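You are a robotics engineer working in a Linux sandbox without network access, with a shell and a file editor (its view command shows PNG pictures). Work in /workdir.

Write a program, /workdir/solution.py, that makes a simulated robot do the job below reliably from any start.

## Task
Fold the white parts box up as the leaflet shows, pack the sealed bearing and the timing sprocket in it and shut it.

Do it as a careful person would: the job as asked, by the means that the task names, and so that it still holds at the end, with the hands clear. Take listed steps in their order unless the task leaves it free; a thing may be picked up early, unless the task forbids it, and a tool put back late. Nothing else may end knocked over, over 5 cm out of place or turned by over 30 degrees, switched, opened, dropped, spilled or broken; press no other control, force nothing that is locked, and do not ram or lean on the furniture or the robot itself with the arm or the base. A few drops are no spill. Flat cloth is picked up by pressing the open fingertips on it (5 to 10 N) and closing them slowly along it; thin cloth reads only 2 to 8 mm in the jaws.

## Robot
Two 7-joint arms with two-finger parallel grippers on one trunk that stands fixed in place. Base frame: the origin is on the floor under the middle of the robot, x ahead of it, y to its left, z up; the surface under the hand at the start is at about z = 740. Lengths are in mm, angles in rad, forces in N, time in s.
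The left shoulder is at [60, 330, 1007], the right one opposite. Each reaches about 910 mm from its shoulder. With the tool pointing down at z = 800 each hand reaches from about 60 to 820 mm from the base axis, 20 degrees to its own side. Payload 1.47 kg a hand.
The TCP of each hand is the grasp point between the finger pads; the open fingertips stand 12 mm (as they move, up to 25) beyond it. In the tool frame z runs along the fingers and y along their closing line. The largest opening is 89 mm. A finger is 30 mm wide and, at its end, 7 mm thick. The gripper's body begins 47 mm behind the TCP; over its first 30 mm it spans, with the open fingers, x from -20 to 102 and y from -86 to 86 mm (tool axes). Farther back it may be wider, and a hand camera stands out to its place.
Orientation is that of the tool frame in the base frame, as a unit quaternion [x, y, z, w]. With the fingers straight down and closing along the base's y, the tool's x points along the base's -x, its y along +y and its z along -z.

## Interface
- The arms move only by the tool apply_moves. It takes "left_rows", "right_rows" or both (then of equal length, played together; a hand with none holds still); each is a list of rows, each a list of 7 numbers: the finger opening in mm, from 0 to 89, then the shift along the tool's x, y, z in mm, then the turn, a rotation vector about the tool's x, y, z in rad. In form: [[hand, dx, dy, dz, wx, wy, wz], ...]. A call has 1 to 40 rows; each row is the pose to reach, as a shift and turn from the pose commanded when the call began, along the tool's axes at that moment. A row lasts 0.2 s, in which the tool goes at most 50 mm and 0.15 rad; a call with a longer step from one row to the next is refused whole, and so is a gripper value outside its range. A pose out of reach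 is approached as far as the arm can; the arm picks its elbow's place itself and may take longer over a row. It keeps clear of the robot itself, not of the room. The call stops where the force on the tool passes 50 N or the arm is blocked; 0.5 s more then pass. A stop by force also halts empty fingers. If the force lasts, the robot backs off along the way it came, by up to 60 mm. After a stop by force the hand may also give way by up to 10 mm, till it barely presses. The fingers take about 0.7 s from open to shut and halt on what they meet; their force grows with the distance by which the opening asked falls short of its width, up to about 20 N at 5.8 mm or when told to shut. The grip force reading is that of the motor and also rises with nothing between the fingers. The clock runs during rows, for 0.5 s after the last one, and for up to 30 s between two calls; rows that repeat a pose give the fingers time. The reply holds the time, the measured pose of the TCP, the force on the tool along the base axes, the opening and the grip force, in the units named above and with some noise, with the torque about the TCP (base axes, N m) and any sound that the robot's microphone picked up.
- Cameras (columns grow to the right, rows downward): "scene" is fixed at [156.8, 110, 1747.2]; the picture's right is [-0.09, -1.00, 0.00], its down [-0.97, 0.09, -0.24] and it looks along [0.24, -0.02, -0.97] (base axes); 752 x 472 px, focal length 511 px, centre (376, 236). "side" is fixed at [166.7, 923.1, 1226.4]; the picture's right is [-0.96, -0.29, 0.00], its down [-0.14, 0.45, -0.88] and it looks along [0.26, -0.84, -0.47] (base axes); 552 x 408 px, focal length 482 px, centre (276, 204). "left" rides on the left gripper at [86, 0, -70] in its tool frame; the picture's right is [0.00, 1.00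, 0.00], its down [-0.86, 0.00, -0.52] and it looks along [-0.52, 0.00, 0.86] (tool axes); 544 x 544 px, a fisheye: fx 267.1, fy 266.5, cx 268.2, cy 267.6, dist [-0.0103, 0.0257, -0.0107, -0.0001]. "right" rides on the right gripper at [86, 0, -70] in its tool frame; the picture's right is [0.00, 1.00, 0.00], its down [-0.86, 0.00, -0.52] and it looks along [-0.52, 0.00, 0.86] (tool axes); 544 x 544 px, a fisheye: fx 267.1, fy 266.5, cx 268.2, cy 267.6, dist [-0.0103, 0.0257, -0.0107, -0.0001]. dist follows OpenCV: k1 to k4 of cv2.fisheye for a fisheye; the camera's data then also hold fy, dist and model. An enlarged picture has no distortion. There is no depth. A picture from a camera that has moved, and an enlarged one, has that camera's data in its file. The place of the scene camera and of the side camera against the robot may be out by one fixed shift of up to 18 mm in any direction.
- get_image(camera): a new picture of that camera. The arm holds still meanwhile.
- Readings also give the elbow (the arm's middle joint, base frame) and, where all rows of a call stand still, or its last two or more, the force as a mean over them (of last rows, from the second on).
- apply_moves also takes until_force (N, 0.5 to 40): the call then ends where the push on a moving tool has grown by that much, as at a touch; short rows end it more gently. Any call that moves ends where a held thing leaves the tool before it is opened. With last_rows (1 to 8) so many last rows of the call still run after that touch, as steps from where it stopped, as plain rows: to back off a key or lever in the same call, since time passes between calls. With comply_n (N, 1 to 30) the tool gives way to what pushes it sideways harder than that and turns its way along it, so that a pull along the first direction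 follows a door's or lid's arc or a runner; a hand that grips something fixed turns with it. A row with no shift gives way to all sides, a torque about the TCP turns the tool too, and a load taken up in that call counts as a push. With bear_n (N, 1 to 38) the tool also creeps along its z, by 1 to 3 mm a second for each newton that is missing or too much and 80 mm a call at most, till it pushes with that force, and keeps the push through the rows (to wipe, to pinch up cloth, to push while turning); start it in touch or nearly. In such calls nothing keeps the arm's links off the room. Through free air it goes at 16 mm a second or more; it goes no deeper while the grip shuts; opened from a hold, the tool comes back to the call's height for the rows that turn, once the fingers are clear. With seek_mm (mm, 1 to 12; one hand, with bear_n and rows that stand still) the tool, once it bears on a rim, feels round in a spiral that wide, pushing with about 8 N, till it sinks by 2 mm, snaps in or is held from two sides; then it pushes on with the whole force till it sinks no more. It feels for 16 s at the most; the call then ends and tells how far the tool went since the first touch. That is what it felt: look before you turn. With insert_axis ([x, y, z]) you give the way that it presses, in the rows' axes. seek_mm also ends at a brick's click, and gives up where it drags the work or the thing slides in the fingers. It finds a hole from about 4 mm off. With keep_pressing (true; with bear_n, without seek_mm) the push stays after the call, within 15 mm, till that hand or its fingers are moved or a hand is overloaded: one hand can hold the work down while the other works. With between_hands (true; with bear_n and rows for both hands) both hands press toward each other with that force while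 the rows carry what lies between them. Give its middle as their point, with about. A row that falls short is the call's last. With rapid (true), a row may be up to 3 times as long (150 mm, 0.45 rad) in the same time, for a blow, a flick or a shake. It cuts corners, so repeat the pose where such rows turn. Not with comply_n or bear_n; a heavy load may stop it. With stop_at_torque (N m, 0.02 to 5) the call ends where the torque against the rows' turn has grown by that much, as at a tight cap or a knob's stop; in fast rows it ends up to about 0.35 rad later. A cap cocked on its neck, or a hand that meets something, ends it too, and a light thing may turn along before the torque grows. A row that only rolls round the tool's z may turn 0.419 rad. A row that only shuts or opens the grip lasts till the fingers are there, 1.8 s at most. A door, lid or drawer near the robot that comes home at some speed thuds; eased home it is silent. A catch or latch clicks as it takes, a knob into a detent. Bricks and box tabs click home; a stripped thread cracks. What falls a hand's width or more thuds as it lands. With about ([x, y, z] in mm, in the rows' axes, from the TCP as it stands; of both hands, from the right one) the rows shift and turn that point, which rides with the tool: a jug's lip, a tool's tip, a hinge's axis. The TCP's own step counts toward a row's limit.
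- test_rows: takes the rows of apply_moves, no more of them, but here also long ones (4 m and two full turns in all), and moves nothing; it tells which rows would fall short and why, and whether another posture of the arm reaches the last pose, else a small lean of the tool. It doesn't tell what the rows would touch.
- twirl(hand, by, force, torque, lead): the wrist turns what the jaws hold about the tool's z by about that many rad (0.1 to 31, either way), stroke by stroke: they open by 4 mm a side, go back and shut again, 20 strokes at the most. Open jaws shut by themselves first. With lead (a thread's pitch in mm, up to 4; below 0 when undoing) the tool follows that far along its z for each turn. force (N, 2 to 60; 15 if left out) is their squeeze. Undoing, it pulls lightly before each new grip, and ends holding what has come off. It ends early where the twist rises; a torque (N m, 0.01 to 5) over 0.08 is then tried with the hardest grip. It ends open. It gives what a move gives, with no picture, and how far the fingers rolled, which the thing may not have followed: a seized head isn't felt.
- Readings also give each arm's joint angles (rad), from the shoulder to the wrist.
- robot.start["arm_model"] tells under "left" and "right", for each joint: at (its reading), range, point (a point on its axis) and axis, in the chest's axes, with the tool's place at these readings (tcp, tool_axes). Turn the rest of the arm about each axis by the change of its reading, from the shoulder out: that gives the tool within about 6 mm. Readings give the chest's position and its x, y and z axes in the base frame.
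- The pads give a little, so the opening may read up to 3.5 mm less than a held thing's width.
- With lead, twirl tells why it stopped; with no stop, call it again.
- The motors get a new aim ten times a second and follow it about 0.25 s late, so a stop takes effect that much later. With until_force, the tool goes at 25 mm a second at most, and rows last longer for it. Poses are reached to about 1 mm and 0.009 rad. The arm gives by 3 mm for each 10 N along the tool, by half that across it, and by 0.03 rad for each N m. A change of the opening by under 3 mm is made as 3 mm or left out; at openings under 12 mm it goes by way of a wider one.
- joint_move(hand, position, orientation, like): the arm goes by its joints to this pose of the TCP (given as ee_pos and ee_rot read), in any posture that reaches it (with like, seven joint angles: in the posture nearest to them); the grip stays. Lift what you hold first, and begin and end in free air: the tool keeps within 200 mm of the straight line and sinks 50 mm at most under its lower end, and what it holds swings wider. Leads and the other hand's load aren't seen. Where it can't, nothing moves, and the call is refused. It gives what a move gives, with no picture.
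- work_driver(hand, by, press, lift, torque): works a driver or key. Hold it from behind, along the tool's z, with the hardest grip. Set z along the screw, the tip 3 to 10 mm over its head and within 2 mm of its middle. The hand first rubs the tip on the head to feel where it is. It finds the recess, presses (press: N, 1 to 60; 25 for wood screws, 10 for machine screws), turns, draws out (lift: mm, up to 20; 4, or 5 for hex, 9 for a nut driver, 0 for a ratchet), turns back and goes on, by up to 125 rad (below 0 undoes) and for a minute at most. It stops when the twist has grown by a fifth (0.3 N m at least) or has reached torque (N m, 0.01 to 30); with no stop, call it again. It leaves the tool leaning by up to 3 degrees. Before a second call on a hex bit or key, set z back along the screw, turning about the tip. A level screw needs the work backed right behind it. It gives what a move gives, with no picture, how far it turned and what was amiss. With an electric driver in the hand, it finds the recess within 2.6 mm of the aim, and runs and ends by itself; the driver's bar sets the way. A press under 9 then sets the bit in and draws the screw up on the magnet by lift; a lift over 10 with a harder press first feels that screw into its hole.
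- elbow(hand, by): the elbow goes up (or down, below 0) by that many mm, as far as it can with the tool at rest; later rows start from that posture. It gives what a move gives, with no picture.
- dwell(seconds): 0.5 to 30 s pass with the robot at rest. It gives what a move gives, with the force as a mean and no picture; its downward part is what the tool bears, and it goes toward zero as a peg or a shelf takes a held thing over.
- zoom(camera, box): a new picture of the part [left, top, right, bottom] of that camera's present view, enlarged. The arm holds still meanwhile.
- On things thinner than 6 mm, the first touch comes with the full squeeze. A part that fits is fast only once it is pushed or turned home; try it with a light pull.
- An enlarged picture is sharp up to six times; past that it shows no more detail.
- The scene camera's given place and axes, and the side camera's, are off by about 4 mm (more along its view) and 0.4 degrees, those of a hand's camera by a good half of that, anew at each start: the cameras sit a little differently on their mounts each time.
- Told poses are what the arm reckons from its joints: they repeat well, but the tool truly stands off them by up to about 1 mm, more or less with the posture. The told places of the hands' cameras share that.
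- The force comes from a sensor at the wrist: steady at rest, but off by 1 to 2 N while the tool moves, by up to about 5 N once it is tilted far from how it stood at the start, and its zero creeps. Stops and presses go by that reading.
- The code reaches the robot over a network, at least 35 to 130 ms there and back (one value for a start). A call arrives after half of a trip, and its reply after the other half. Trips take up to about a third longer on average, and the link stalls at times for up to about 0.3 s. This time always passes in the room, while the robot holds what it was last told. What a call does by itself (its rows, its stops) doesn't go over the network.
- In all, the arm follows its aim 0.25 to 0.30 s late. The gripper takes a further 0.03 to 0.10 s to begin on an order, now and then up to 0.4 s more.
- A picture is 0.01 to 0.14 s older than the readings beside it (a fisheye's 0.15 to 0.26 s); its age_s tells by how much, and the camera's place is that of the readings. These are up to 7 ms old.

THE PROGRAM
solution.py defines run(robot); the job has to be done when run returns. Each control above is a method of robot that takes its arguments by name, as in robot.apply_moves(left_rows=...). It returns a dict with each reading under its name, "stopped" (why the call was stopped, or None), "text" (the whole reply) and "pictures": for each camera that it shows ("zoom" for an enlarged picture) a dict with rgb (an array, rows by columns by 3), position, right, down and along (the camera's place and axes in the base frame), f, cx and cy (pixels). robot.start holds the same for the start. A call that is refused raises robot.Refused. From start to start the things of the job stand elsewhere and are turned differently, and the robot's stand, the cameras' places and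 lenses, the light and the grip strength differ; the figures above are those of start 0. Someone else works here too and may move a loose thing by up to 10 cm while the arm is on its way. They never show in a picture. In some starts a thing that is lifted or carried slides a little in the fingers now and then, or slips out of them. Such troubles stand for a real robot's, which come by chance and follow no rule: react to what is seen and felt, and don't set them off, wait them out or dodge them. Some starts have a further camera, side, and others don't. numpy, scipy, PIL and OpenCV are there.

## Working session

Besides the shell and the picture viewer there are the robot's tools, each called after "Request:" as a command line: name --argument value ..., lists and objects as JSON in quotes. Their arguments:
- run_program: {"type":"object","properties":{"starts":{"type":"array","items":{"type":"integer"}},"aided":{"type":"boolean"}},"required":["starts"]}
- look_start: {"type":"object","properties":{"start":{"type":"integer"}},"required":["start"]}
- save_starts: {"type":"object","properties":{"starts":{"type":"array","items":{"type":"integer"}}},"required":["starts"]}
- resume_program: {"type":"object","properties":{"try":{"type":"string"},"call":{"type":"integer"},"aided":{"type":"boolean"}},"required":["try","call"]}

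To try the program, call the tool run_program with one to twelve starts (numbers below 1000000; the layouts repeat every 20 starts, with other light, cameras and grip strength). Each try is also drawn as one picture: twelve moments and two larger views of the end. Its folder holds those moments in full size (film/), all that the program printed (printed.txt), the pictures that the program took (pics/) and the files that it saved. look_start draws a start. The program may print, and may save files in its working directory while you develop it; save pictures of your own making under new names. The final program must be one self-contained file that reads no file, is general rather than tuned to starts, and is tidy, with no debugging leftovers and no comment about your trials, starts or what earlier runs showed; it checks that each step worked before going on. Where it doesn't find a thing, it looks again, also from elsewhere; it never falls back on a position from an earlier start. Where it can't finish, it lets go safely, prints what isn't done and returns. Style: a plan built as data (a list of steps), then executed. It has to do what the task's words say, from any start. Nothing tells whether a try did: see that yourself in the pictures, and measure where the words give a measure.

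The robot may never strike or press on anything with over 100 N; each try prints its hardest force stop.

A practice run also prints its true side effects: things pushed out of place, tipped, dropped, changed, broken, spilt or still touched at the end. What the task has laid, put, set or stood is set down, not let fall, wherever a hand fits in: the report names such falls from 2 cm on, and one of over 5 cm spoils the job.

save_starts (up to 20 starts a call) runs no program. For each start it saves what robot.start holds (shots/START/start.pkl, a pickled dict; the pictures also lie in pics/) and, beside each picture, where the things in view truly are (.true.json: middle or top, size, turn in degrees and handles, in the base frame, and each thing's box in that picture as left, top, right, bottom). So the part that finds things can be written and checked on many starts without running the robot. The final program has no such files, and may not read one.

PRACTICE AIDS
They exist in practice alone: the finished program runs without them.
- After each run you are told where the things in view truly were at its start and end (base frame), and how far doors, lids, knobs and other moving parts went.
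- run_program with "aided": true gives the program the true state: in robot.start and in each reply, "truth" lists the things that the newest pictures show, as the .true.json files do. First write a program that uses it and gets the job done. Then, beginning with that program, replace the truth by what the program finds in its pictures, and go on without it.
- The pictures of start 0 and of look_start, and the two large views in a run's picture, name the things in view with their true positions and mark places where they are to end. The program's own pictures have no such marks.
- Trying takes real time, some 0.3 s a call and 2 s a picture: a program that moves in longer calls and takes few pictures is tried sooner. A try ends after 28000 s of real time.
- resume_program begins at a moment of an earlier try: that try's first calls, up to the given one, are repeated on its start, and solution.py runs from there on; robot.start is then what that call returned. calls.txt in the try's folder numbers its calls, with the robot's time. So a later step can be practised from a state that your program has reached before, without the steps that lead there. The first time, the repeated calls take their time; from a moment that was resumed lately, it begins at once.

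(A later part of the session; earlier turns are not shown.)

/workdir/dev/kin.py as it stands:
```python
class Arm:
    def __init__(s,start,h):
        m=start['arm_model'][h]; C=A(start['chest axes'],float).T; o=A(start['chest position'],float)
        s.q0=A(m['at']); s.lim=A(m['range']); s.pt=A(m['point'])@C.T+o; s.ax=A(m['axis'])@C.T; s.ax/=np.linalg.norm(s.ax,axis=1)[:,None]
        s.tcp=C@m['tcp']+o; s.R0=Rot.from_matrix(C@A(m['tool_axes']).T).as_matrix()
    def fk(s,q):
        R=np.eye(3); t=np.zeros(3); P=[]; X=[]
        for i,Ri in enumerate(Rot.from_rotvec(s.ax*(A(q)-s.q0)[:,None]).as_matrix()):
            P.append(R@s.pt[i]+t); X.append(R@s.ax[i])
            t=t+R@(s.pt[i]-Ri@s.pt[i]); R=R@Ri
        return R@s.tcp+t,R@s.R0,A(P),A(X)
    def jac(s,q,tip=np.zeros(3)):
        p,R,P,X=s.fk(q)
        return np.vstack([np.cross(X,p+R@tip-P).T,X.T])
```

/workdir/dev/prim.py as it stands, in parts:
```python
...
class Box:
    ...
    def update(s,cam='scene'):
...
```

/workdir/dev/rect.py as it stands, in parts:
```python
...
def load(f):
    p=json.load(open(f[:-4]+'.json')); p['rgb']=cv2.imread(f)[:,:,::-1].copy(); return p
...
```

```bash
mkdir -p /workdir/dev/old; cd /workdir/dev; mv e?.py prim.py kin.py old/; cat > core.py <<'E'
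import cv2
import numpy as np
from scipy.spatial.transform import Rotation

HANDS = ("left", "right")
UP = np.array([0.0, 0.0, 1.0])
DOWN = np.diag([-1.0, 1.0, -1.0])
TABLE_Z = 740.0
TIP = np.array([0.0, 0.0, 24.0])    # end of the shut fingers, in the tool frame
FINGER = 15.0                       # half the width of a finger
JOINT_STIFFNESS = np.array([550.0, 500.0, 550.0, 1000.0, 600.0, 500.0, 300.0])  # N m / rad


class Failed(Exception):
    """A step did not do what it should."""


def vec(*values):
    return np.array(values, float)


def rot_z(degrees):
    return Rotation.from_euler("z", degrees, degrees=True).as_matrix()


# A pose is seven numbers: the end of the shut fingers (x, y, z), the hand's yaw (unwrapped,
# degrees), how far the wrist leans toward +x and +y (degrees), and the opening of the jaws.

def orientation(pose):
    lean = Rotation.from_rotvec([-pose[5], pose[4], 0.0], degrees=True).as_matrix()
    return lean @ rot_z(pose[3]) @ DOWN


def tcp_of(pose):
    return pose[:3] - orientation(pose) @ TIP


def shifted(pose, by):
    return np.r_[pose[:3] + by, pose[3:]]


def changed(pose, z=None, gap=None):
    pose = pose.copy()
    if z is not None:
        pose[2] = z
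    if gap is not None:
        pose[6] = gap
    return pose


def finger_rise(gap):
    """How much shorter the fingers are at this opening than when shut."""
    return 54.3 - np.sqrt(55.0 ** 2 - (gap / 2 - 9.0) ** 2)


class Arm:
    """Kinematics of one arm, from the robot's own description of it."""

    def __init__(self, start, hand):
        model = start["arm_model"][hand]
        axes, origin = np.array(start["chest axes"]).T, np.array(start["chest position"])
        self.zero = np.array(model["at"])
        self.points = np.array(model["point"]) @ axes.T + origin
        self.axes = np.array(model["axis"]) @ axes.T
        self.tcp = axes @ model["tcp"] + origin
        self.tool = Rotation.from_matrix(axes @ np.array(model["tool_axes"]).T).as_matrix()

    def forward(self, joints):
        """Fingertip, orientation and the fingertip's Jacobian at these joint angles."""
        turn, shift, points, axes = np.eye(3), np.zeros(3), [], []
        steps = Rotation.from_rotvec(self.axes * (joints - self.zero)[:, None]).as_matrix()
        for step, point, axis in zip(steps, self.points, self.axes):
            points.append(turn @ point + shift)
            axes.append(turn @ axis)
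            shift = shift + turn @ (point - step @ point)
            turn = turn @ step
        tip = turn @ (self.tcp + self.tool @ TIP) + shift
        return tip, turn @ self.tool, np.vstack([np.cross(axes, tip - points).T, np.transpose(axes)])

    def upright_posture(self, pose):
        """Joint angles for the pose with the elbow straight above the arm's line."""
        joints = vec(0.5, 0.0, 0.0, 2.0, 0.0, 1.2, -2.6)
        free, scale = [0, 1, 3, 4, 5, 6], vec(1, 1, 1, 300, 300, 300)
        for _ in range(40):
            tip, turn, jacobian = self.forward(joints)
            error = np.r_[pose[:3] - tip, Rotation.from_matrix(orientation(pose) @ turn.T).as_rotvec()]
            step = np.linalg.lstsq(jacobian[:, free] * scale[:, None], error * scale, rcond=None)[0]
            joints[free] += np.clip(step, -0.3, 0.3)
        return joints


class Rig:
    """Both arms: moves through poses and keeps track of what they were told."""

    def __init__(self, robot):
        self.robot, self.reading = robot, robot.start
        self.arms = {hand: Arm(robot.start, hand) for hand in HANDS}
        self.zero = {hand: np.zeros(3) for hand in HANDS}
        self.aim = {hand: vec(0, 0, 0, 0, 0, 0, min(89.0, robot.start[hand + "_width"])) for hand in HANDS}
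        for hand in HANDS:
            self.aim[hand] = self.pose(hand)

    def note(self, reply):
        if "left_ee_pos" in reply:
            self.reading = reply
        return reply

    def pose(self, hand):
        """The measured pose, with the opening that was asked for."""
        turn = Rotation.from_quat(self.reading[hand + "_ee_rot"]).as_matrix()
        back = -turn[:, 2]
        lean = back[:2] * np.degrees(np.arctan2(np.hypot(*back[:2]), back[2])) / max(np.hypot(*back[:2]), 1e-9)
        flat = orientation(vec(0, 0, 0, 0, *lean)).T @ turn
        yaw, told = -np.degrees(np.arctan2(flat[1, 0], flat[0, 0])), self.aim[hand]
        yaw += 360 * np.round((told[3] - yaw) / 360)
        return np.r_[self.reading[hand + "_ee_pos"] + turn @ TIP, yaw, lean, told[6]]

    def width(self, hand):
        return self.reading[hand + "_width"]

    def force(self, hand):
        return np.array(self.reading[hand + "_contact_force"]) - self.zero[hand]

    def tare(self, hand):
        self.zero[hand] = np.array(self.reading[hand + "_contact_force"])

    def give(self, hand, force):
        """How far the fingertips yield to this force."""
        jacobian = self.arms[hand].forward(np.array(self.reading[hand + "_joint angles"]))[2][:3]
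        return jacobian @ (jacobian.T @ force / JOINT_STIFFNESS) / 1000

    def steps(self, hand, way, speed):
        """The way cut into poses that lie one row apart."""
        poses = [self.aim[hand]]
        for goal in way:
            last = poses[-1]
            turn = abs(goal[3] - last[3]) + np.hypot(*(goal - last)[4:6])
            far = max(np.linalg.norm(goal[:3] - last[:3]), np.linalg.norm(tcp_of(goal) - tcp_of(last)))
            count = max(1, int(np.ceil(max(far / (0.2 * speed), turn / 7.5) - 1e-6)))
            poses += list(np.linspace(last, goal, count + 1)[1:])
        return poses[1:]

    def rows(self, hand, poses):
        origin, axes = tcp_of(self.aim[hand]), orientation(self.aim[hand]).T
        return [[float(pose[6]), *(axes @ (tcp_of(pose) - origin)).tolist(),
                 *Rotation.from_matrix(axes @ orientation(pose)).as_rotvec().tolist()] for pose in poses]

    def move(self, ways, speed=200.0, rest=0):
        """Move each hand through its list of poses, then stand for `rest` rows."""
        steps = {hand: self.steps(hand, way, speed) for hand, way in ways.items()}
        count = max(map(len, steps.values())) + rest
        for poses in steps.values():
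            poses += [poses[-1]] * (count - len(poses))
        first = 0
        while first < count:
            size = 40
            for hand, poses in steps.items():
                turned = [abs(pose[3] - self.aim[hand][3]) > 150 for pose in poses[first:first + 40]]
                size = min(size, turned.index(True) if any(turned) else 40)
            parts = {hand: poses[first:first + size] for hand, poses in steps.items()}
            reply = self.note(self.robot.apply_moves(**{hand + "_rows": self.rows(hand, part)
                                                        for hand, part in parts.items()}))
            for hand, part in parts.items():
                self.aim[hand] = part[-1]
            self.check(reply, parts)
            first += size

    def check(self, reply, hands):
        """Give up the move if it was stopped or fell short."""
        short = [hand for hand in hands if np.linalg.norm(self.pose(hand)[:3] - self.aim[hand][:3])
                 > 5 + 1.5 * np.linalg.norm(self.force(hand))
                 or abs(self.pose(hand)[3] - self.aim[hand][3]) > 6]
        if reply["stopped"] or short:
            for hand in HANDS if reply["stopped"] else short:
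                self.aim[hand] = self.pose(hand)
            raise Failed(f"a move was cut short ({reply['stopped'] or 'out of reach'})")

    def go(self, hand, *way, **options):
        self.move({hand: list(way)}, **options)

    def travel(self, goals, height=130.0):
        """Rise to `height` above the table, cross over, and come down to the goals."""
        level = {hand: max(TABLE_Z + height, goal[2]) for hand, goal in goals.items()}
        low = {hand: [changed(self.aim[hand], z=level[hand])] for hand in goals
               if self.aim[hand][2] < level[hand] - 1}
        if low:
            self.move(low)
        self.move({hand: [changed(goal, z=level[hand])] for hand, goal in goals.items()})
        self.move({hand: [goal] for hand, goal in goals.items()}, speed=150.0, rest=2)
        for hand in goals:
            self.tare(hand)

    def straighten(self, hand, pose):
        """Go to a pose high in free air with the elbow upright."""
        self.note(self.robot.joint_move(
            hand=hand, position=tcp_of(pose).tolist(), like=self.arms[hand].upright_posture(pose).tolist(),
            orientation=Rotation.from_matrix(orientation(pose)).as_quat().tolist()))
        self.aim[hand] = changed(pose, gap=self.aim[hand][6])

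    def bear(self, wants, speed=20.0, tries=3, within=1.5):
        """Lean on things: each hand goes to its pose and on until it feels its force."""
        aims = {hand: shifted(pose, -self.give(hand, force)) for hand, (pose, force) in wants.items()}
        for _ in range(tries):
            self.move({hand: [aim] for hand, aim in aims.items()}, speed=speed, rest=2)
            misses = {hand: force - self.force(hand) for hand, (_, force) in wants.items()}
            worst = max(np.abs(miss).max() for miss in misses.values())
            if worst < within:
                break
            aims = {hand: shifted(aims[hand], -self.give(hand, miss)) for hand, miss in misses.items()}
        return worst


class Frame:
    """The blank's own axes: origin on the table under the middle of its floor, y toward the lid."""

    def __init__(self, x, y, yaw):
        self.origin, self.yaw, self.axes = vec(x, y, TABLE_Z), yaw, rot_z(yaw)

    def point(self, local):
        return self.origin + np.asarray(local, float) @ self.axes.T

    def local(self, point):
        return (np.asarray(point)[..., :3] - self.origin) @ self.axes

    def pose(self, local, yaw, lean=(0, 0), gap=0.0):
        return np.r_[self.point(local), yaw + self.yaw, self.axes[:2, :2] @ lean, gap]

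E
cat > dbg.py <<'E'
np.set_printoptions(precision=1, suppress=True, linewidth=220)
TRUTH={}; FRESH=set(); PICS={}; LOG={}
_note=Rig.note; _init=Rig.__init__; _check=Rig.check; _str=Rig.straighten
def note(s,r):
    for l in r.get('text','').split('\n'):
        if l and not l.startswith(('clock','left_','right_','chest','left joints','right joints','taken')) and 'as was asked' not in l and 'f, cx and cy' not in l: print('  MSG',l[:200])
    PICS.update(r.get('pictures') or {})
    tr=r.get('truth')
    if tr and r.get('pictures'):
        if isinstance(tr,dict): tr=tr['things']
        FRESH.clear()
        for t in tr:
            n=t['name'].replace('white parts box','').strip() or 'box'
            TRUTH[n]=t; FRESH.add(n)
    return _note(s,r)
def save(s):
    LOG[s.reading['clock']]=({h:v.tolist() for h,v in s.aim.items()},{h:v.tolist() for h,v in s.zero.items()})
    open('state.txt','w').write(repr(LOG))
    with open('data.txt','a') as f: f.write(repr([(h,s.reading[h+'_joint angles'],tcp_of(s.aim[h]).tolist(),orientation(s.aim[h]).tolist(),s.reading[h+'_ee_pos'],s.reading[h+'_ee_rot'],s.force(h).tolist(),s.reading[h+'_torque']) for h in HANDS])+'\n')
def init(s,robot):
    _init(s,robot); s.note(robot.start)
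    if robot.start['clock']>0 and 'RESUME' in globals():
        a,z=list(RESUME.values())[0]
        s.aim={h:np.array(v) for h,v in a.items()}; s.zero={h:np.array(v) for h,v in z.items()}
def check(s,r,hands):
    try: _check(s,r,hands)
    except Failed:
        for h in HANDS: print('  FAIL',h,s.pose(h),s.force(h),np.array(s.reading[h+'_joint angles']))
        raise
    finally: save(s)
def straighten(s,h,p): _str(s,h,p); save(s)
Rig.note=note; Rig.__init__=init; Rig.check=check; Rig.straighten=straighten
def project(pic,P):
    d=P-np.array(pic['position']); x=d@pic['right']; y=d@pic['down']; z=d@pic['along']
    if pic.get('model')=='fisheye':
        r=np.hypot(x,y); t=np.arctan2(r,z); k=pic['dist']
        td=t*(1+k[0]*t**2+k[1]*t**4+k[2]*t**6+k[3]*t**8)/np.maximum(r,1e-9)
        return np.stack([pic['f']*x*td+pic['cx'],pic['fy']*y*td+pic['cy']],-1)
    return np.stack([pic['f']*x/z+pic['cx'],pic.get('fy',pic['f'])*y/z+pic['cy']],-1)
def img(rig,c): return rig.note(rig.robot.get_image(camera=c))
def zoom(rig,c,p,half):
    if c not in PICS or c in HANDS: img(rig,c)
    u=project(PICS[c],np.array([p],float))[0]
    return rig.note(rig.robot.zoom(camera=c,box=[int(u[0]-half),int(u[1]-half*.7),int(u[0]+half),int(u[1]+half*.7)]))
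SHORT={'left side':'S-','right side':'S+','left front ear':'Ef-','right front ear':'Ef+','left back ear':'Eb-','right back ear':'Eb+','front wall':'F','wall top':'T','inner wall':'I','back wall':'B','lid':'L','left lid wing':'W-','right lid wing':'W+','lid flap':'P'}
def angles():
    b=TRUTH['box']
    return ' '.join(f"{k}{'=' if n in FRESH else '?'}{TRUTH[n]['now']:.0f}" for n,k in SHORT.items() if n in TRUTH and abs(TRUTH[n]['now'])>.6)+f" box{b['centre']},{b['yaw']},t{b['tilt']}"
def true_frame(rig,cam='side'):
    img(rig,cam)
    if 'box' not in FRESH: img(rig,'scene')
    T=TRUTH; yaw=T['box']['yaw']
    n=[(k,p) for k,p in {'front wall':(0,-91.5),'back wall':(0,91.5),'left side':(-86.5,0),'right side':(86.5,0)}.items() if k in FRESH]
    ax=[np.degrees(np.arctan2(T[k]['axis'][1],T[k]['axis'][0])) for k,_ in n]
    ax=[(a-yaw+45)%90-45+yaw for a in ax]; yaw=np.mean(ax+[yaw])
    o=np.mean([np.array(T[k]['pivot'][:2])-rot_z(yaw)[:2,:2]@p for k,p in n]+[T['box']['centre'][:2]],0)
    return Frame(*o,yaw)
def report(rig,box,tag,cam='side',at=None,half=90):
    zoom(rig,cam,box.point(at if at is not None else (0,0,20)),half)
    print(tag,'|',*[f"{h[0].upper()} {box.local(rig.pose(h))} F{rig.force(h)@box.axes} w{rig.width(h):.0f}" for h in HANDS],'|',angles(),f"t={rig.reading['clock']:.0f}")
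def joints(rig): print('  q',*[np.array(rig.reading[h+'_joint angles']) for h in HANDS])
E
cat > ops.py <<'E'
CARD = 3.0
HOLD_FORCE = 26.0


def lowest_corner(pose):
    """How far the lowest corner of the shut fingers lies under the middle of their end."""
    return np.abs(orientation(pose)[2, :2]) @ [FINGER, 4.6]


def hover(pose, height=10.0):
    return shifted(pose, UP * (height + lowest_corner(pose)))


def press_down(rig, spots, force):
    """From just above its spot, each hand presses straight down on the card."""
    rig.move({hand: [hover(spot, -2.5)] for hand, spot in spots.items()}, speed=25.0, rest=2)
    wants = {hand: (changed(hover(spot, 0), z=rig.pose(hand)[2]), UP * force) for hand, spot in spots.items()}
    if rig.bear(wants, speed=30.0, within=0.12 * force + 1) > 0.4 * force + 1:
        raise Failed("the card is not where the hand presses")


class Crease:
    """A hinge line on the table, and a shut hand that works on its panel with its narrow side."""

    def __init__(self, rig, box, hand, yaw, at, out):
        self.rig, self.box, self.hand, self.yaw = rig, box, hand, yaw
        self.at, self.out = vec(*at, 0), vec(*out, 0)

    def pose(self, away, z, force=(0, 0)):
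        """The finger's leading edge so far from the hinge and so high, when it bears `force`."""
        pose = self.box.pose(self.at + self.out * (away + FINGER) + UP * z, self.yaw)
        return shifted(pose, -self.rig.give(self.hand, self.push(*force)))

    def push(self, outward, upward):
        return self.box.axes @ self.out * outward + UP * upward

    def where(self):
        offset = self.box.local(self.rig.pose(self.hand)) - self.at
        return offset @ self.out - FINGER, offset[2]

    def felt(self):
        force = self.rig.force(self.hand) @ self.box.axes
        return force @ self.out, force[2]

    def bite(self, edge, floor, force):
        """With the fingertips on the table, push against the card's edge."""
        self.rig.go(self.hand, self.pose(edge + 2, floor - 0.3), speed=20.0)
        self.rig.bear({self.hand: (self.pose(edge, floor), self.push(force, 1.0))}, speed=8.0, within=1.2)
        return self.where()[0]

    def prise(self, length, force=9.0, upto=46):
        """Lift the panel's edge off the table by friction, far enough for the crease to set."""
        rig, hand = self.rig, self.hand
        rig.go(hand, self.pose(length + 5, -3), speed=25.0, rest=2)
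        floor = self.where()[1]
        edge = self.bite(length, floor, 0.75 * force)
        print('  bite1', np.array(self.where()), np.array(self.felt()), floor)
        rig.go(hand, shifted(rig.aim[hand], UP * 5), speed=3.0)
        rig.go(hand, self.pose(edge + 2, floor + 3.5), speed=10.0)
        edge = self.bite(edge, floor, force)
        print('  bite2', np.array(self.where()), np.array(self.felt()))
        start = rig.aim[hand]

        def arc(degrees):
            angle = np.radians(degrees)
            return shifted(start, self.push(length * (np.cos(angle) - 1), length * np.sin(angle) + min(2, degrees / 2)))
        rig.go(hand, *map(arc, np.arange(1, 12)), *map(arc, np.arange(12, upto + 1, 2)), speed=30.0, rest=2)
        print('  lift', np.array(self.where()), np.array(self.felt()))
        return edge, floor, self.felt()[0] > 2.5

    def fold_over(self, length, floor, degrees, force=4.5):
        """Push the raised panel up and over, then let it spring back gently."""
        def arc(degrees):
            angle, reach = np.radians(degrees), length - 13
            cos, sin = np.cos(angle), np.sin(angle)
            bear = (force * sin, -force * cos * (degrees > 90))
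            if degrees <= 90:
                return self.pose(length * cos + 1.5 * sin, max(floor + 3, 1.5 + length * sin - 13), bear)
            return self.pose(reach * cos + 1.5 * sin, 1.5 + reach * sin - 1.5 * cos, bear)
        way = [arc(angle) for angle in np.linspace(20, degrees, 24)]
        self.rig.go(self.hand, *way, speed=50.0, rest=2)
        print('  over', np.array(self.where()), np.array(self.felt()))
        return way

E
cat > x1.py <<'E'
def home(rig):
    rig.move({h:[vec(420,y,1040,0,0,0,0)] for h,y in (('left',200),('right',-200))}) if False else None
    for h,y in (('left',200),('right',-200)): rig.straighten(h,vec(420,y,1020,0,0,0,0))
def drag(rig,box,goal):
    sp={'right':((0,-30,3),-90-180,(0,-15)),'left':((0,200,3),270,(0,15))}
    sp={'right':((0,-30,3),-90,(0,-15)),'left':((0,220,3),90,(0,15))}
    sp={'right':((0,-30,3),-30,(0,-10)),'left':((0,220,3),30,(0,10))}
    spots={h:box.pose(*a) for h,a in sp.items()}
    rig.travel({h:hover(p) for h,p in spots.items()})
    press_down(rig,spots,8)
    a=dict(rig.aim); way={h:[] for h in HANDS}
    n=int(max(np.linalg.norm(goal.pose(*sp[h])[:3]-spots[h][:3]) for h in HANDS)/8)+1
    for t in np.linspace(0,1,n+1)[1:]:
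        f=Frame(*(box.origin+(goal.origin-box.origin)*t)[:2],box.yaw+(goal.yaw-box.yaw)*t)
        for h in HANDS: way[h].append(a[h]+f.pose(*sp[h])-spots[h])
    rig.move(way,speed=50,rest=2)
    report(rig,goal,'dragged')
    rig.move({h:[shifted(rig.aim[h],UP*20)] for h in HANDS},speed=50)
def side(rig,box,s):
    c=Crease(rig,box,'right',0,(86.5*s,0),(s,0))
    rig.travel({'right':c.pose(57,8)},height=75)
    for i in range(2):
        edge,floor,ok=c.prise(52); report(rig,box,'prised')
        rig.go('right',c.pose(edge+4,c.where()[1]),c.pose(edge+4,floor+3),speed=50)
        if ok: break
    report(rig,box,'rest')
    c.at=c.at+[edge*s-52*s,-25,0]
    way=c.fold_over(52,floor,138); report(rig,box,'over')
    rig.go('right',*way[:11:-2],speed=80); rig.go('right',changed(rig.aim['right'],z=820),speed=80); report(rig,box,'rest')
def run(robot):
    rig=Rig(robot); home(rig); joints(rig)
    box=true_frame(rig); drag(rig,box,Frame(455,0,0)); joints(rig)
    box=true_frame(rig); print(box.origin,box.yaw)
    spot=box.pose((0,35,3),270,(0,28))
    rig.travel({'left':hover(spot),'right':box.pose((-160,0,100),0)},height=80)
    press_down(rig,{'left':spot},HOLD_FORCE); joints(rig)
    side(rig,box,-1); joints(rig)
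    rig.go('right',box.pose((-60,-90,85),0),box.pose((160,-90,85),0),box.pose((160,0,85),0))
    side(rig,box,1); joints(rig)
    rig.go('left',changed(rig.pose('left'),z=830),speed=60)
    report(rig,box,'end')
E
./mk core.py dbg.py ops.py x1.py; python3 - <<'E'
exec(open('/workdir/dev/core.py').read())
import pickle
np.set_printoptions(precision=2,suppress=True)
print([finger_rise(g) for g in (0,10,40,88.9)])
for s in range(20):
    st=pickle.load(open(f'/workdir/shots/{s}/start.pkl','rb'))
    class R: start=st
    rig=Rig(R); o=[]
    for h,y in (('left',200),('right',-200)):
        p=vec(420,y,1020,0,0,0,0); q=rig.arms[h].upright_posture(p); q0=np.array(st[h+'_joint angles'])
        P=np.array([rig.arms[h].forward(q0+(q-q0)*t)[0] for t in np.linspace(0,1,20)])
        o+=[P.min(0).round(),P.max(0).round()]
    print(s,*o,q if s==0 else '')
E
```

```text
[np.float64(0.04136013499785207), np.float64(-0.5543526076099141), np.float64(0.41122565877007844), np.float64(12.248870407562173)]
0 [ 389.  200. 1020.] [ 420.  251. 1027.] [ 420. -200.  998.] [ 448. -117. 1020.] [ 0.35 -0.33  0.    2.15 -0.    1.32 -2.79]
1 [420. 200. 964.] [ 497.  404. 1020.] [ 420. -329.  964.] [ 549. -200. 1091.] 
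2 [420.  83. 951.] [ 520.  200. 1020.] [ 380. -263. 1020.] [ 420. -200. 1075.] 
3 [ 381.   86. 1020.] [ 420.  200. 1058.] [ 394. -243. 1019.] [ 420. -200. 1050.] 
4 [420. 191. 965.] [ 519.  200. 1020.] [ 395. -239. 1020.] [ 420. -200. 1072.] 
5 [420. 200. 994.] [ 442.  233. 1031.] [ 420. -200.  951.] [ 449. -112. 1020.] 
6 [420. 180. 987.] [ 426.  200. 1020.] [ 420. -200. 1020.] [ 440. -146. 1046.] 
7 [420. 109. 981.] [ 450.  200. 1020.] [ 420. -347. 1002.] [ 568. -200. 1112.] 
8 [420. 200. 953.] [ 593.  229. 1020.] [ 420. -228.  952.] [ 443. -200. 1037.] 
9 [420.  91. 948.] [ 536.  200. 1020.] [ 420. -341. 1001.] [ 483. -200. 1041.] 
10 [420. 121. 981.] [ 446.  200. 1020.] [ 420. -352. 1020.] [ 477. -200. 1034.] 
11 [ 420.  200. 1020.] [ 485.  327. 1048.] [ 367. -200. 1020.] [ 420. -137. 1051.] 
12 [ 420.  183. 1004.] [ 425.  200. 1020.] [ 420. -200.  988.] [ 436. -155. 1023.] 
13 [420. 170. 977.] [ 430.  200. 1020.] [ 415. -203. 1009.] [ 420. -195. 1038.] 
14 [ 420.  113. 1020.] [ 449.  200. 1022.] [ 388. -250. 1020.] [ 420. -200. 1074.] 
15 [ 407.  200. 1020.] [ 420.  220. 1045.] [ 414. -200. 1020.] [ 420. -195. 1053.] 
16 [420. 158. 981.] [ 434.  200. 1020.] [ 415. -201. 1018.] [ 420. -193. 1043.] 
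17 [420. 194. 950.] [ 551.  217. 1081.] [ 409. -215. 1015.] [ 420. -200. 1044.] 
18 [420. 147. 986.] [ 439.  200. 1020.] [ 404. -224. 1010.] [ 420. -200. 1043.] 
19 [411. 200. 995.] [ 420.  213. 1020.] [ 420. -200. 1020.] [ 442. -136. 1024.] 
```

Request:
run_program --starts '[7]' --aided true

```text
start 7: the program ran to its end; ended at 134 s after 76 calls; force stops 0; side effects: none; picture: runs/020_start7/film.png
truly, at the start (base frame, mm): white parts box middle [490.0, 57.0, 741.0], turned 1.0 degrees; sealed bearing middle [323.0, -253.0, 749.0], turned -153.0 degrees; white parts box inside top [489.0, 59.0, 743.0], turned 1.0 degrees; timing sprocket middle [423.0, -283.0, 750.0], turned 103.0 degrees; white parts box back wall middle [487.0, 174.0, 741.0], turned to -0.0 degrees (shut 90.0, open 0.0); white parts box left side middle [377.0, 54.0, 741.0], turned to 0.0 degrees (shut 90.0, open 0.0); white parts box left back ear middle [375.0, 171.0, 741.0], turned to 0.0 degrees (shut 90.0, open 0.0); white parts box right side middle [602.0, 60.0, 741.0], turned to 0.0 degrees (shut 90.0, open 0.0); white parts box right back ear middle [598.0, 176.0, 741.0], turned to 0.0 degrees (shut 90.0, open 0.0); white parts box front wall middle [493.0, -60.0, 741.0], turned to -0.0 degrees (shut 90.0, open 0.0); white parts box lid middle [484.0, 286.0, 741.0], turned to 0.0 degrees (shut 90.0, open 0.0); white parts box left front ear middle [381.0, -64.0, 741.0], turned to -0.0 degrees (shut 90.0, open 0.0); white parts box left lid wing middle [382.0, 287.0, 741.0], turned to 0.0 degrees (shut 90.0, open 0.0); white parts box wall top middle [493.0, -89.0, 741.0], turned to -0.0 degrees (shut 90.0, open 0.0); white parts box right front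 ear middle [605.0, -58.0, 741.0], turned to -0.0 degrees (shut 90.0, open 0.0); white parts box right lid wing middle [585.0, 292.0, 741.0], turned to 0.0 degrees (shut 90.0, open 0.0)
truly, at the end (base frame, mm): white parts box middle [454.0, 10.0, 742.0], turned 1.0 degrees; sealed bearing middle [323.0, -253.0, 749.0], turned -153.0 degrees; white parts box inside top [454.0, 11.0, 743.0], turned 1.0 degrees; timing sprocket middle [423.0, -283.0, 750.0], turned 103.0 degrees; white parts box right side middle [549.0, 11.0, 766.0], turned to 71.4 degrees (shut 90.0, open 0.0); white parts box right front ear middle [551.0, -107.0, 766.0], turned to -1.0 degrees (shut 90.0, open 0.0); white parts box back wall middle [453.0, 127.0, 741.0], turned to -0.0 degrees (shut 90.0, open 0.0); white parts box left side middle [359.0, 9.0, 766.0], turned to 70.7 degrees (shut 90.0, open 0.0); white parts box right back ear middle [548.0, 128.0, 765.0], turned to -1.0 degrees (shut 90.0, open 0.0); white parts box left back ear middle [358.0, 125.0, 765.0], turned to -1.2 degrees (shut 90.0, open 0.0); white parts box front wall middle [456.0, -108.0, 742.0], turned to 0.0 degrees (shut 90.0, open 0.0); leaflet middle [751.0, -16.0, 873.0], turned -95.0 degrees; white parts box wall top middle [456.0, -136.0, 742.0], turned to -0.0 degrees (shut 90.0, open 0.0); white parts box left front ear middle [360.0, -109.0, 765.0], turned to -1.2 degrees (shut 90.0, open 0.0); white parts box inner wall middle [457.0, -165.0, 742.0], turned to -0.0 degrees (shut 90.0, open 0.0); white parts box lid middle [452.0, 239.0, 741.0], turned to 0.0 degrees (shut 90.0, open 0.0)
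truly, parts that move: white parts box back wall turns from 90 (shut) to 0 (open) degrees: -0 at the start, -0 to -0 on the way, -0 at the end; white parts box left side turns from 90 (shut) to 0 (open) degrees: 0 at the start, 0 to 135.7 on the way, 70.7 at the end; white parts box left back ear turns from 90 (shut) to 0 (open) degrees: 0 at the start, -2.3 to 0 on the way, -1.2 at the end; white parts box right side turns from 90 (shut) to 0 (open) degrees: 0 at the start, 0 to 136.4 on the way, 71.4 at the end; white parts box right back ear turns from 90 (shut) to 0 (open) degrees: 0 at the start, -3.4 to 0 on the way, -1 at the end; white parts box front wall turns from 90 (shut) to 0 (open) degrees: -0 at the start, -0 to -0 on the way, 0 at the end; white parts box lid turns from 90 (shut) to 0 (open) degrees: 0 at the start, 0 to 0 on the way, 0 at the end; white parts box left front ear turns from 90 (shut) to 0 (open) degrees: -0 at the start, -2.4 to -0 on the way, -1.2 at the end
  q [ 0.3 -0.3  0.   2.1  0.   1.3 -2.8] [ 0.4 -0.3 -0.   2.1 -0.   1.3 -2.8]
dragged | L [ -0.3 222.2   4.6] F[1.3 2.2 6.2] w0 R [  0.2 -29.2   4.1] F[1.2 2.7 7.8] w0 |  box[462.0, 7.0, 741.0],0.0,t0 t=16
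  q [ 0.3  0.1 -0.1  2.5  0.4  0.5 -2.7] [ 0.4  0.3  0.2  2.3  0.2  0.5 -2.2]
[460.4   6.4 740. ] 0.45835095814678084
  q [0.5 0.3 0.  2.3 1.1 0.4 1.1] [ 0.5 -0.   0.4  2.4  0.   0.8 -2.2]
  bite1 [50.7  0.9] [6.8 0.3] 0.1000479995200294
  bite2 [50.5  0.4] [8.1 0.4]
  lift [29.3 41.4] [-0.1 -0.4]
prised | L [ 0.4 35.2 10.2] F[ 3.1 -2.1 22.7] w0 R [-130.8   -1.1   41.4] F[ 0.1 -0.  -0.4] w0 |  box[461.0, 7.0, 741.0],1.0,t0 t=56
  bite1 [49.9  1.3] [6.2 0.2] -0.10000000000002272
  bite2 [49.7  0.4] [9.  0.2]
  lift [30.8 39.7] [ 3.9 -1.7]
prised | L [ 0.7 35.8 10. ] F[ 4.5 -2.4 22. ] w0 R [-132.3   -0.8   39.7] F[-3.9  0.3 -1.7] w0 | S-=52 box[461.0, 7.0, 741.0],1.0,t0 t=78
rest | L [ 0.5 35.8 10.1] F[ 4.9 -2.6 21. ] w0 R [-155.7   -0.2    2.4] F[ 0.8  0.3 -0.3] w0 | S-=23 box[461.0, 7.0, 741.0],1.0,t0 t=80
  over [-27.5  30.8] [3.5 4.2]
over | L [ 0.5 35.8 10. ] F[ 4.3 -2.2 22. ] w0 R [-71.6 -24.7  30.8] F[-3.5  0.3  4.2] w0 | S-=136 Ef-=-2 Eb-=-2 box[461.0, 7.0, 741.0],1.0,t0 t=86
rest | L [ 0.3 35.9 10.1] F[ 4.  -2.1 22.4] w0 R [-100.3  -24.8   80.7] F[ 0.2 -0.3  0.1] w0 | S-=71 Ef-=-1 Eb-=-1 box[461.0, 7.0, 741.0],1.0,t0 t=90
  q [0.5 0.3 0.  2.3 1.1 0.4 1.1] [ 0.4  0.1  0.4  2.4 -0.   0.7 -2.3]
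  bite1 [51.5 -0.3] [6.  1.4] -0.3999999999999772
  bite2 [50.3 -0.1] [6.6 3.4]
  lift [32.6 36.9] [6.5 0.9]
prised | L [-2.8 36.3 10. ] F[-1.3 -0.1 26. ] w0 R [134.1   0.4  36.9] F[ 6.5 -2.9  0.9] w0 | S-=71 S+=48 Ef-=-1 Eb-=-1 box[458.0, 8.0, 741.0],1.0,t0 t=120
rest | L [-2.9 36.4 10. ] F[-0.9  0.  25.8] w0 R [155.8  -0.5   3. ] F[ 0.1 -0.3  0.1] w0 | S-=71 S+=21 Ef-=-1 Eb-=-1 box[458.0, 8.0, 741.0],1.0,t0 t=122
  over [-27.9  29.3] [4.7 5. ]
over | L [-2.9 36.4 10. ] F[-1.  -0.2 25.7] w0 R [ 72.  -24.1  29.3] F[ 4.7 -0.5  5. ] w0 | S-=71 S+=136 Ef-=-1 Ef+=-3 Eb-=-1 Eb+=-3 box[458.0, 8.0, 741.0],1.0,t0 t=128
rest | L [-2.9 36.4 10. ] F[-0.9 -0.4 25.4] w0 R [100.3 -23.   80.1] F[-0.3  0.   0. ] w0 | S-=71 S+=71 Ef-=-1 Ef+=-1 Eb-=-1 Eb+=-1 box[458.0, 8.0, 741.0],1.0,t0 t=132
  q [0.5 0.3 0.  2.3 1.1 0.5 1.1] [ 0.4  0.5  0.2  1.7 -0.1  0.9 -2.5]
end | L [-2.5 36.7 90.5] F[ 0.2 -0.2 -0.6] w0 R [100.8 -23.   80.1] F[-0.1  0.3 -0.3] w0 | S-=71 S+=71 Ef-=-1 Ef+=-1 Eb-=-1 Eb+=-1 box[454.0, 10.0, 742.0],1.0,t0 t=134
```

```bash
cd /workdir; cat dev/mont.py; ls runs/020_start7/pics | grep png | tr '\n' ' '; python3 dev/mont.py 20 '*zoom.png' 4 480
```

```text
import sys,glob
from PIL import Image, ImageDraw
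def mont(fs,cols=2,w=None,out='/workdir/v/m.png'):
    ims=[Image.open(f).convert('RGB') for f in fs]
    if w: ims=[i.resize((w,int(i.height*w/i.width)),Image.LANCZOS) for i in ims]
    W=max(i.width for i in ims); H=max(i.height for i in ims)
    im=Image.new('RGB',(W*cols,H*((len(ims)+cols-1)//cols)))
    for k,i in enumerate(ims):
        ImageDraw.Draw(i).text((3,3),fs[k].split('/')[-1][:-4],fill=(255,255,0))
        im.paste(i,((k%cols)*W,(k//cols)*H))
    im.save(out)
if __name__=='__main__':
    # mont.py run(-1 = last) pattern cols width [slice]
    runs=sorted(glob.glob('/workdir/runs/*'),key=lambda r:int(r.split('/')[-1].split('_')[0]))
    k=int(sys.argv[1]); r=runs[k] if k<0 else [x for x in runs if int(x.split('/')[-1].split('_')[0])==k][0]
    fs=sorted(sum([glob.glob(r+'/pics/*'+p+'*.png') for p in sys.argv[2].split(',')],[]))
    if len(sys.argv)>5: fs=eval('fs['+sys.argv[5]+']')
    print(r,[f.split('/')[-1] for f in fs])
    mont(fs,int(sys.argv[3]),int(sys.argv[4]) or None)
000_left.png 000_right.png 000_scene.png 000_side.png 003_side.png 012_zoom.png 015_side.png 041_zoom.png 056_zoom.png 058_zoom.png 061_zoom.png 064_zoom.png 085_zoom.png 087_zoom.png 090_zoom.png 093_zoom.png 095_zoom.png /workdir/runs/020_start7 []Traceback (most recent call last):
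  File "/workdir/dev/mont.py", line 19, in <module>
    mont(fs,int(sys.argv[3]),int(sys.argv[4]) or None)
    ~~~~^^^^^^^^^^^^^^^^^^^^^^^^^^^^^^^^^^^^^^^^^^^^^^
  File "/workdir/dev/mont.py", line 6, in mont
    W=max(i.width for i in ims); H=max(i.height for i in ims)
ValueError: max() iterable argument is empty
```

View /workdir/v/m.png

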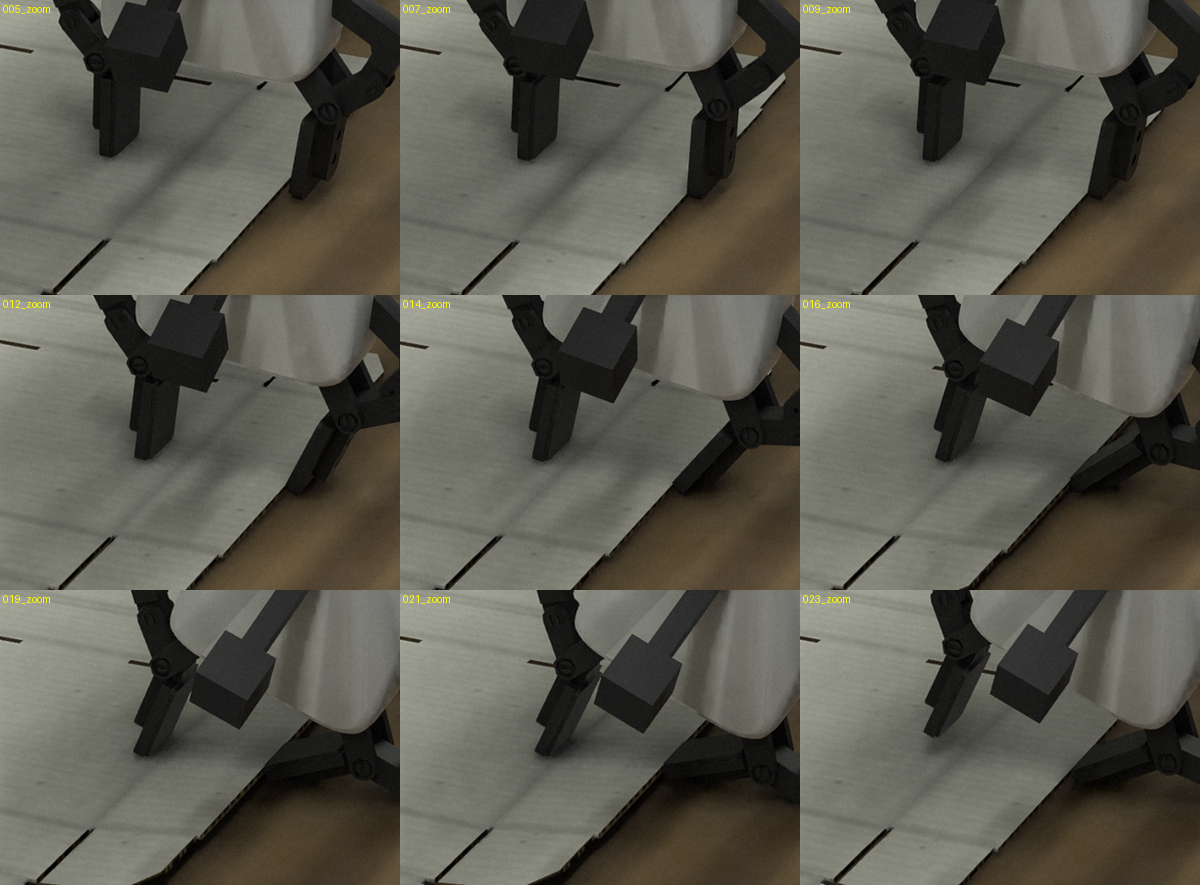

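```bash
cd /workdir/dev; tail -2 ../runs/020_start7/calls.txt; cat > x2.py <<'E'
def grip(rig,h,gap,rest=5):
    rig.go(h,changed(rig.aim[h],gap=gap),rest=rest)
def ear(rig,box,s,e,top=172):
    H,W=('left','right') if e<0 else ('right','left')
    hp=box.pose((86.5*s,-e*42,28),-e*270,(0,-e*20),gap=56)
    def arc(d):
        a=np.radians(d); u=vec(-s*np.sin(a),e*np.cos(a),0); n=vec(s*np.cos(a),e*np.sin(a),0)
        return box.pose(vec(86.5*s,88.3*e,22)+38*u+n*(1.5+np.abs(n)@[15,10,0]),0)
    rig.travel({H:hp,W:changed(arc(-12),z=TABLE_Z+85)},height=85)
    grip(rig,H,0); report(rig,box,'pinch')
    rig.go(W,arc(-12),speed=100)
    way=[arc(d) for d in np.linspace(-6,top,30)]
    rig.go(W,*way,speed=60,rest=2); report(rig,box,'ear')
    rig.go(W,*way[:13:-2],speed=100)
    rig.go(W,changed(rig.aim[W],z=TABLE_Z+85))
    grip(rig,H,56); rig.go(H,changed(rig.aim[H],z=TABLE_Z+85)); report(rig,box,'rest'); joints(rig)
def run(robot):
    rig=Rig(robot)
    for s,e in ((-1,-1),(1,-1),(1,1),(-1,1)):
        box=true_frame(rig); ear(rig,box,s,e)
E
./mk -r 20 95 core.py dbg.py ops.py x2.py
```

```text
75 133.8 s apply_moves
76 133.8 s zoomTraceback (most recent call last):
  File "/workdir/dev/./mk", line 6, in <module>
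    t=float(open(d+'/calls.txt').read().split('\n')[c-1].split()[1])
            ~~~~~~~~~~~~~~~~~~~~~~~~~~~~~~~~~~~~~~~^^^^^
IndexError: list index out of range
```

Request:
resume_program --try "020_start7" --call 95 --aided true

```text
refused: call: 1 to 76 in that try
```

```bash
cd /workdir/dev; ./mk -r 20 76 core.py dbg.py ops.py x2.py
```

```text
/workdir/runs/020_start7 call 76 133.8 state 133.8
```

Request:
resume_program --try "020_start7" --call 76 --aided true

```text
start 7: the program ran to its end; ended at 227 s after 54 calls; force stops 0; side effects: none; picture: runs/021_start7/film.png
truly, at the start (base frame, mm): white parts box middle [490.0, 57.0, 741.0], turned 1.0 degrees; sealed bearing middle [323.0, -253.0, 749.0], turned -153.0 degrees; white parts box inside top [489.0, 59.0, 743.0], turned 1.0 degrees; timing sprocket middle [423.0, -283.0, 750.0], turned 103.0 degrees; white parts box back wall middle [487.0, 174.0, 741.0], turned to -0.0 degrees (shut 90.0, open 0.0); white parts box left side middle [377.0, 54.0, 741.0], turned to 0.0 degrees (shut 90.0, open 0.0); white parts box left back ear middle [375.0, 171.0, 741.0], turned to 0.0 degrees (shut 90.0, open 0.0); white parts box right side middle [602.0, 60.0, 741.0], turned to 0.0 degrees (shut 90.0, open 0.0); white parts box right back ear middle [598.0, 176.0, 741.0], turned to 0.0 degrees (shut 90.0, open 0.0); white parts box front wall middle [493.0, -60.0, 741.0], turned to -0.0 degrees (shut 90.0, open 0.0); white parts box lid middle [484.0, 286.0, 741.0], turned to 0.0 degrees (shut 90.0, open 0.0); white parts box left front ear middle [381.0, -64.0, 741.0], turned to -0.0 degrees (shut 90.0, open 0.0); white parts box left lid wing middle [382.0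, 287.0, 741.0], turned to 0.0 degrees (shut 90.0, open 0.0); white parts box wall top middle [493.0, -89.0, 741.0], turned to -0.0 degrees (shut 90.0, open 0.0); white parts box right front ear middle [605.0, -58.0, 741.0], turned to -0.0 degrees (shut 90.0, open 0.0); white parts box right lid wing middle [585.0, 292.0, 741.0], turned to 0.0 degrees (shut 90.0, open 0.0)
truly, at the end (base frame, mm): white parts box middle [452.0, 6.0, 742.0], turned 1.0 degrees; sealed bearing middle [323.0, -253.0, 749.0], turned -153.0 degrees; white parts box inside top [452.0, 8.0, 743.0], turned 1.0 degrees; timing sprocket middle [423.0, -283.0, 750.0], turned 103.0 degrees; white parts box left back ear middle [383.0, 93.0, 775.0], turned to 90.3 degrees (shut 90.0, open 0.0); white parts box left front ear middle [386.0, -83.0, 775.0], turned to 89.2 degrees (shut 90.0, open 0.0); white parts box left side middle [357.0, 5.0, 766.0], turned to 71.2 degrees (shut 90.0, open 0.0); white parts box back wall middle [450.0, 124.0, 741.0], turned to -0.0 degrees (shut 90.0, open 0.0); white parts box right back ear middle [518.0, 95.0, 775.0], turned to 89.8 degrees (shut 90.0, open 0.0); white parts box front wall middle [453.0, -111.0, 742.0], turned to 0.1 degrees (shut 90.0, open 0.0); white parts box wall top middle [454.0, -140.0, 742.0], turned to 0.0 degrees (shut 90.0, open 0.0); white parts box lid middle [449.0, 236.0, 741.0], turned to -0.0 degrees (shut 90.0, open 0.0); white parts box left lid wing middle [347.0, 238.0, 742.0], turned to 0.1 degrees (shut 90.0, open 0.0); white parts box right front ear middle [520.0, -81.0, 775.0], turned to 90.0 degrees (shut 90.0, open 0.0); white parts box inner wall middle [454.0, -168.0, 742.0], turned to 0.0 degrees (shut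 90.0, open 0.0); white parts box right side middle [546.0, 8.0, 766.0], turned to 71.5 degrees (shut 90.0, open 0.0)
truly, parts that move: white parts box back wall turns from 90 (shut) to 0 (open) degrees: -0 at the start, -0 to -0 on the way, -0 at the end; white parts box left side turns from 90 (shut) to 0 (open) degrees: 0 at the start, 0 to 135.7 on the way, 71.2 at the end; white parts box left back ear turns from 90 (shut) to 0 (open) degrees: 0 at the start, -2.3 to 170.9 on the way, 90.3 at the end; white parts box right side turns from 90 (shut) to 0 (open) degrees: 0 at the start, 0 to 136.4 on the way, 71.5 at the end; white parts box right back ear turns from 90 (shut) to 0 (open) degrees: 0 at the start, -3.4 to 171.2 on the way, 89.8 at the end; white parts box front wall turns from 90 (shut) to 0 (open) degrees: -0 at the start, -0 to 0.1 on the way, 0.1 at the end; white parts box lid turns from 90 (shut) to 0 (open) degrees: 0 at the start, 0 to 0 on the way, -0 at the end; white parts box left front ear turns from 90 (shut) to 0 (open) degrees: -0 at the start, -2.4 to 169.9 on the way, 89.2 at the end
pinch | L [-86.3  42.1  29.3] F[-0.1 -0.1  3.6] w3 R [-112.4 -121.6   84.9] F[ 0.   0.1 -0.1] w0 | S-=90 S+=71 Ef-=-1 Ef+=-1 Eb-=-1 Eb+=-1 box[454.0, 9.0, 741.0],0.0,t0 t=140
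ear | L [-86.7  42.2  28.8] F[-1.5  1.9  4.1] w3 R [-63.4 -53.5  22.6] F[ 0.3 -0.4  0. ] w0 | S-=90 S+=71 Ef-=170 Ef+=-1 Eb-=-1 Eb+=-1 box[453.0, 9.0, 742.0],0.0,t0 t=149
rest | L [-86.8  42.3  85.2] F[-0.  -0.5 -0.4] w56 R [ -49.6 -103.3   85.4] F[-0.  -0.2 -0.3] w0 | S-=71 S+=71 Ef-=90 Ef+=-1 Eb-=-1 Eb+=-1 box[455.0, 9.0, 742.0],0.0,t0 t=156
  q [ 0.6 -0.1  0.1  2.6  0.6  0.5  1.7] [ 0.3  0.   0.3  2.4 -0.   0.7 -2.5]
pinch | L [86.4 41.4 28.6] F[0.2 0.2 1.6] w3 R [ 111.7 -121.4   85.3] F[ 0.1  0.1 -0.1] w0 | S-=71 S+=90 Ef-=90 Ef+=-1 Eb-=-1 Eb+=-1 box[454.0, 9.0, 742.0],0.0,t0 t=162
ear | L [86.7 41.6 28.6] F[0.3 0.6 2. ] w3 R [ 63.4 -52.5  22.7] F[-0.5 -0.1 -0.1] w0 | S-=71 S+=90 Ef-=90 Ef+=171 Eb-=-1 Eb+=-1 box[454.0, 9.0, 742.0],0.0,t0 t=171
rest | L [86.8 42.2 84.9] F[ 0.1 -0.2 -0.6] w56 R [  49.7 -102.8   85.3] F[ 0.3 -0.3  0.3] w0 | S-=71 S+=72 Ef-=90 Ef+=90 Eb-=-1 Eb+=-1 box[453.0, 9.0, 742.0],0.0,t0 t=177
  q [ 0.5  0.3 -0.   2.   0.5  0.7  1.6] [ 0.3  0.3  0.2  2.1 -0.1  0.8 -2.6]
pinch | L [112.4 122.   85.8] F[0.  0.1 0. ] w0 R [ 86.4 -41.7  29.9] F[-0.2  0.   2.9] w3 | S-=70 S+=90 Ef-=89 Ef+=90 Eb-?-1 Eb+=-1 box[453.0, 9.0, 742.0],1.0,t0 t=191
ear | L [63.9 53.3 22.3] F[-0.7  0.1  0.1] w0 R [ 86.6 -42.7  29.7] F[-0.7 -1.3  5. ] w3 | S-=70 S+=90 Ef-=89 Ef+=90 Eb-=-1 Eb+=171 box[453.0, 8.0, 742.0],0.0,t0 t=199
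rest | L [ 49.5 103.2  85.2] F[ 0.   0.3 -0.3] w0 R [ 85.9 -42.9  84.7] F[ 0.3 -0.2  0.1] w56 | S-=70 S+=72 Ef-=89 Ef+=90 Eb-=-1 Eb+=90 box[451.0, 8.0, 742.0],1.0,t0 t=206
  q [-0.1  0.3  0.6  2.1 -0.2  0.8 -2.5] [ 0.8  0.4 -0.3  2.   0.7  0.8  1.6]
pinch | L [-111.8  121.5   85.6] F[-0.1 -0.1  0. ] w0 R [-85.5 -41.7  30.4] F[ 0.1 -0.   4.6] w3 | S-=90 S+=72 Ef-=89 Ef+=90 Eb-=-1 Eb+=90 box[452.0, 7.0, 741.0],1.0,t0 t=212
ear | L [-63.   53.   22.6] F[0.5 0.2 0.4] w0 R [-86.2 -42.8  29.8] F[-0.2 -1.7  5.4] w3 | S-=90 S+=72 Ef-=89 Ef+=90 Eb-=171 Eb+=90 box[452.0, 6.0, 741.0],1.0,t0 t=220
rest | L [-49.9 102.9  85.6] F[ 0.1 -0.   0.4] w0 R [-86.5 -42.5  85.3] F[ 0.2 -0.   0. ] w56 | S-=71 S+=72 Ef-=89 Ef+=90 Eb-=90 Eb+=90 box[452.0, 6.0, 742.0],1.0,t0 t=227
  q [-0.1 -0.   0.7  2.4  0.   0.7 -2.6] [ 0.9 -0.1 -0.2  2.6  0.6  0.5  1.8]
```

```bash
cd /workdir/dev; tail -1 ../runs/021_start7/calls.txt; cat > x3.py <<'E'
def run(robot):
    rig=Rig(robot)
    box=true_frame(rig)
    spot=box.pose((0,15,3),270,(0,25))
    c=Crease(rig,box,'right',-270,(0,-91.5),(0,-1))
    rig.travel({'left':hover(spot),'right':c.pose(113,8)},height=85)
    press_down(rig,{'left':spot},HOLD_FORCE); joints(rig)
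    edge,floor,ok=c.prise(107.8,force=6,upto=40); report(rig,box,'prised',at=(0,-90,30))
    rig.go('right',c.pose(edge+4,c.where()[1]),c.pose(edge+4,floor+3),speed=50)
    report(rig,box,'rest',at=(0,-90,30))
    for a,z in ((95,15),(80,35),(60,60),(40,75),(20,85),(0,88),(-15,88),(-30,85),(-42,72),(-46,55),(-42,40)):
        rig.go('right',c.pose(a,z),speed=40,rest=2); report(rig,box,(a,z),at=(0,-90,40),half=70)
E
./mk -r 21 130 core.py dbg.py ops.py x3.py
```

```text
130 226.9 s zoom
/workdir/runs/021_start7 call 130 226.9 state 226.8
```

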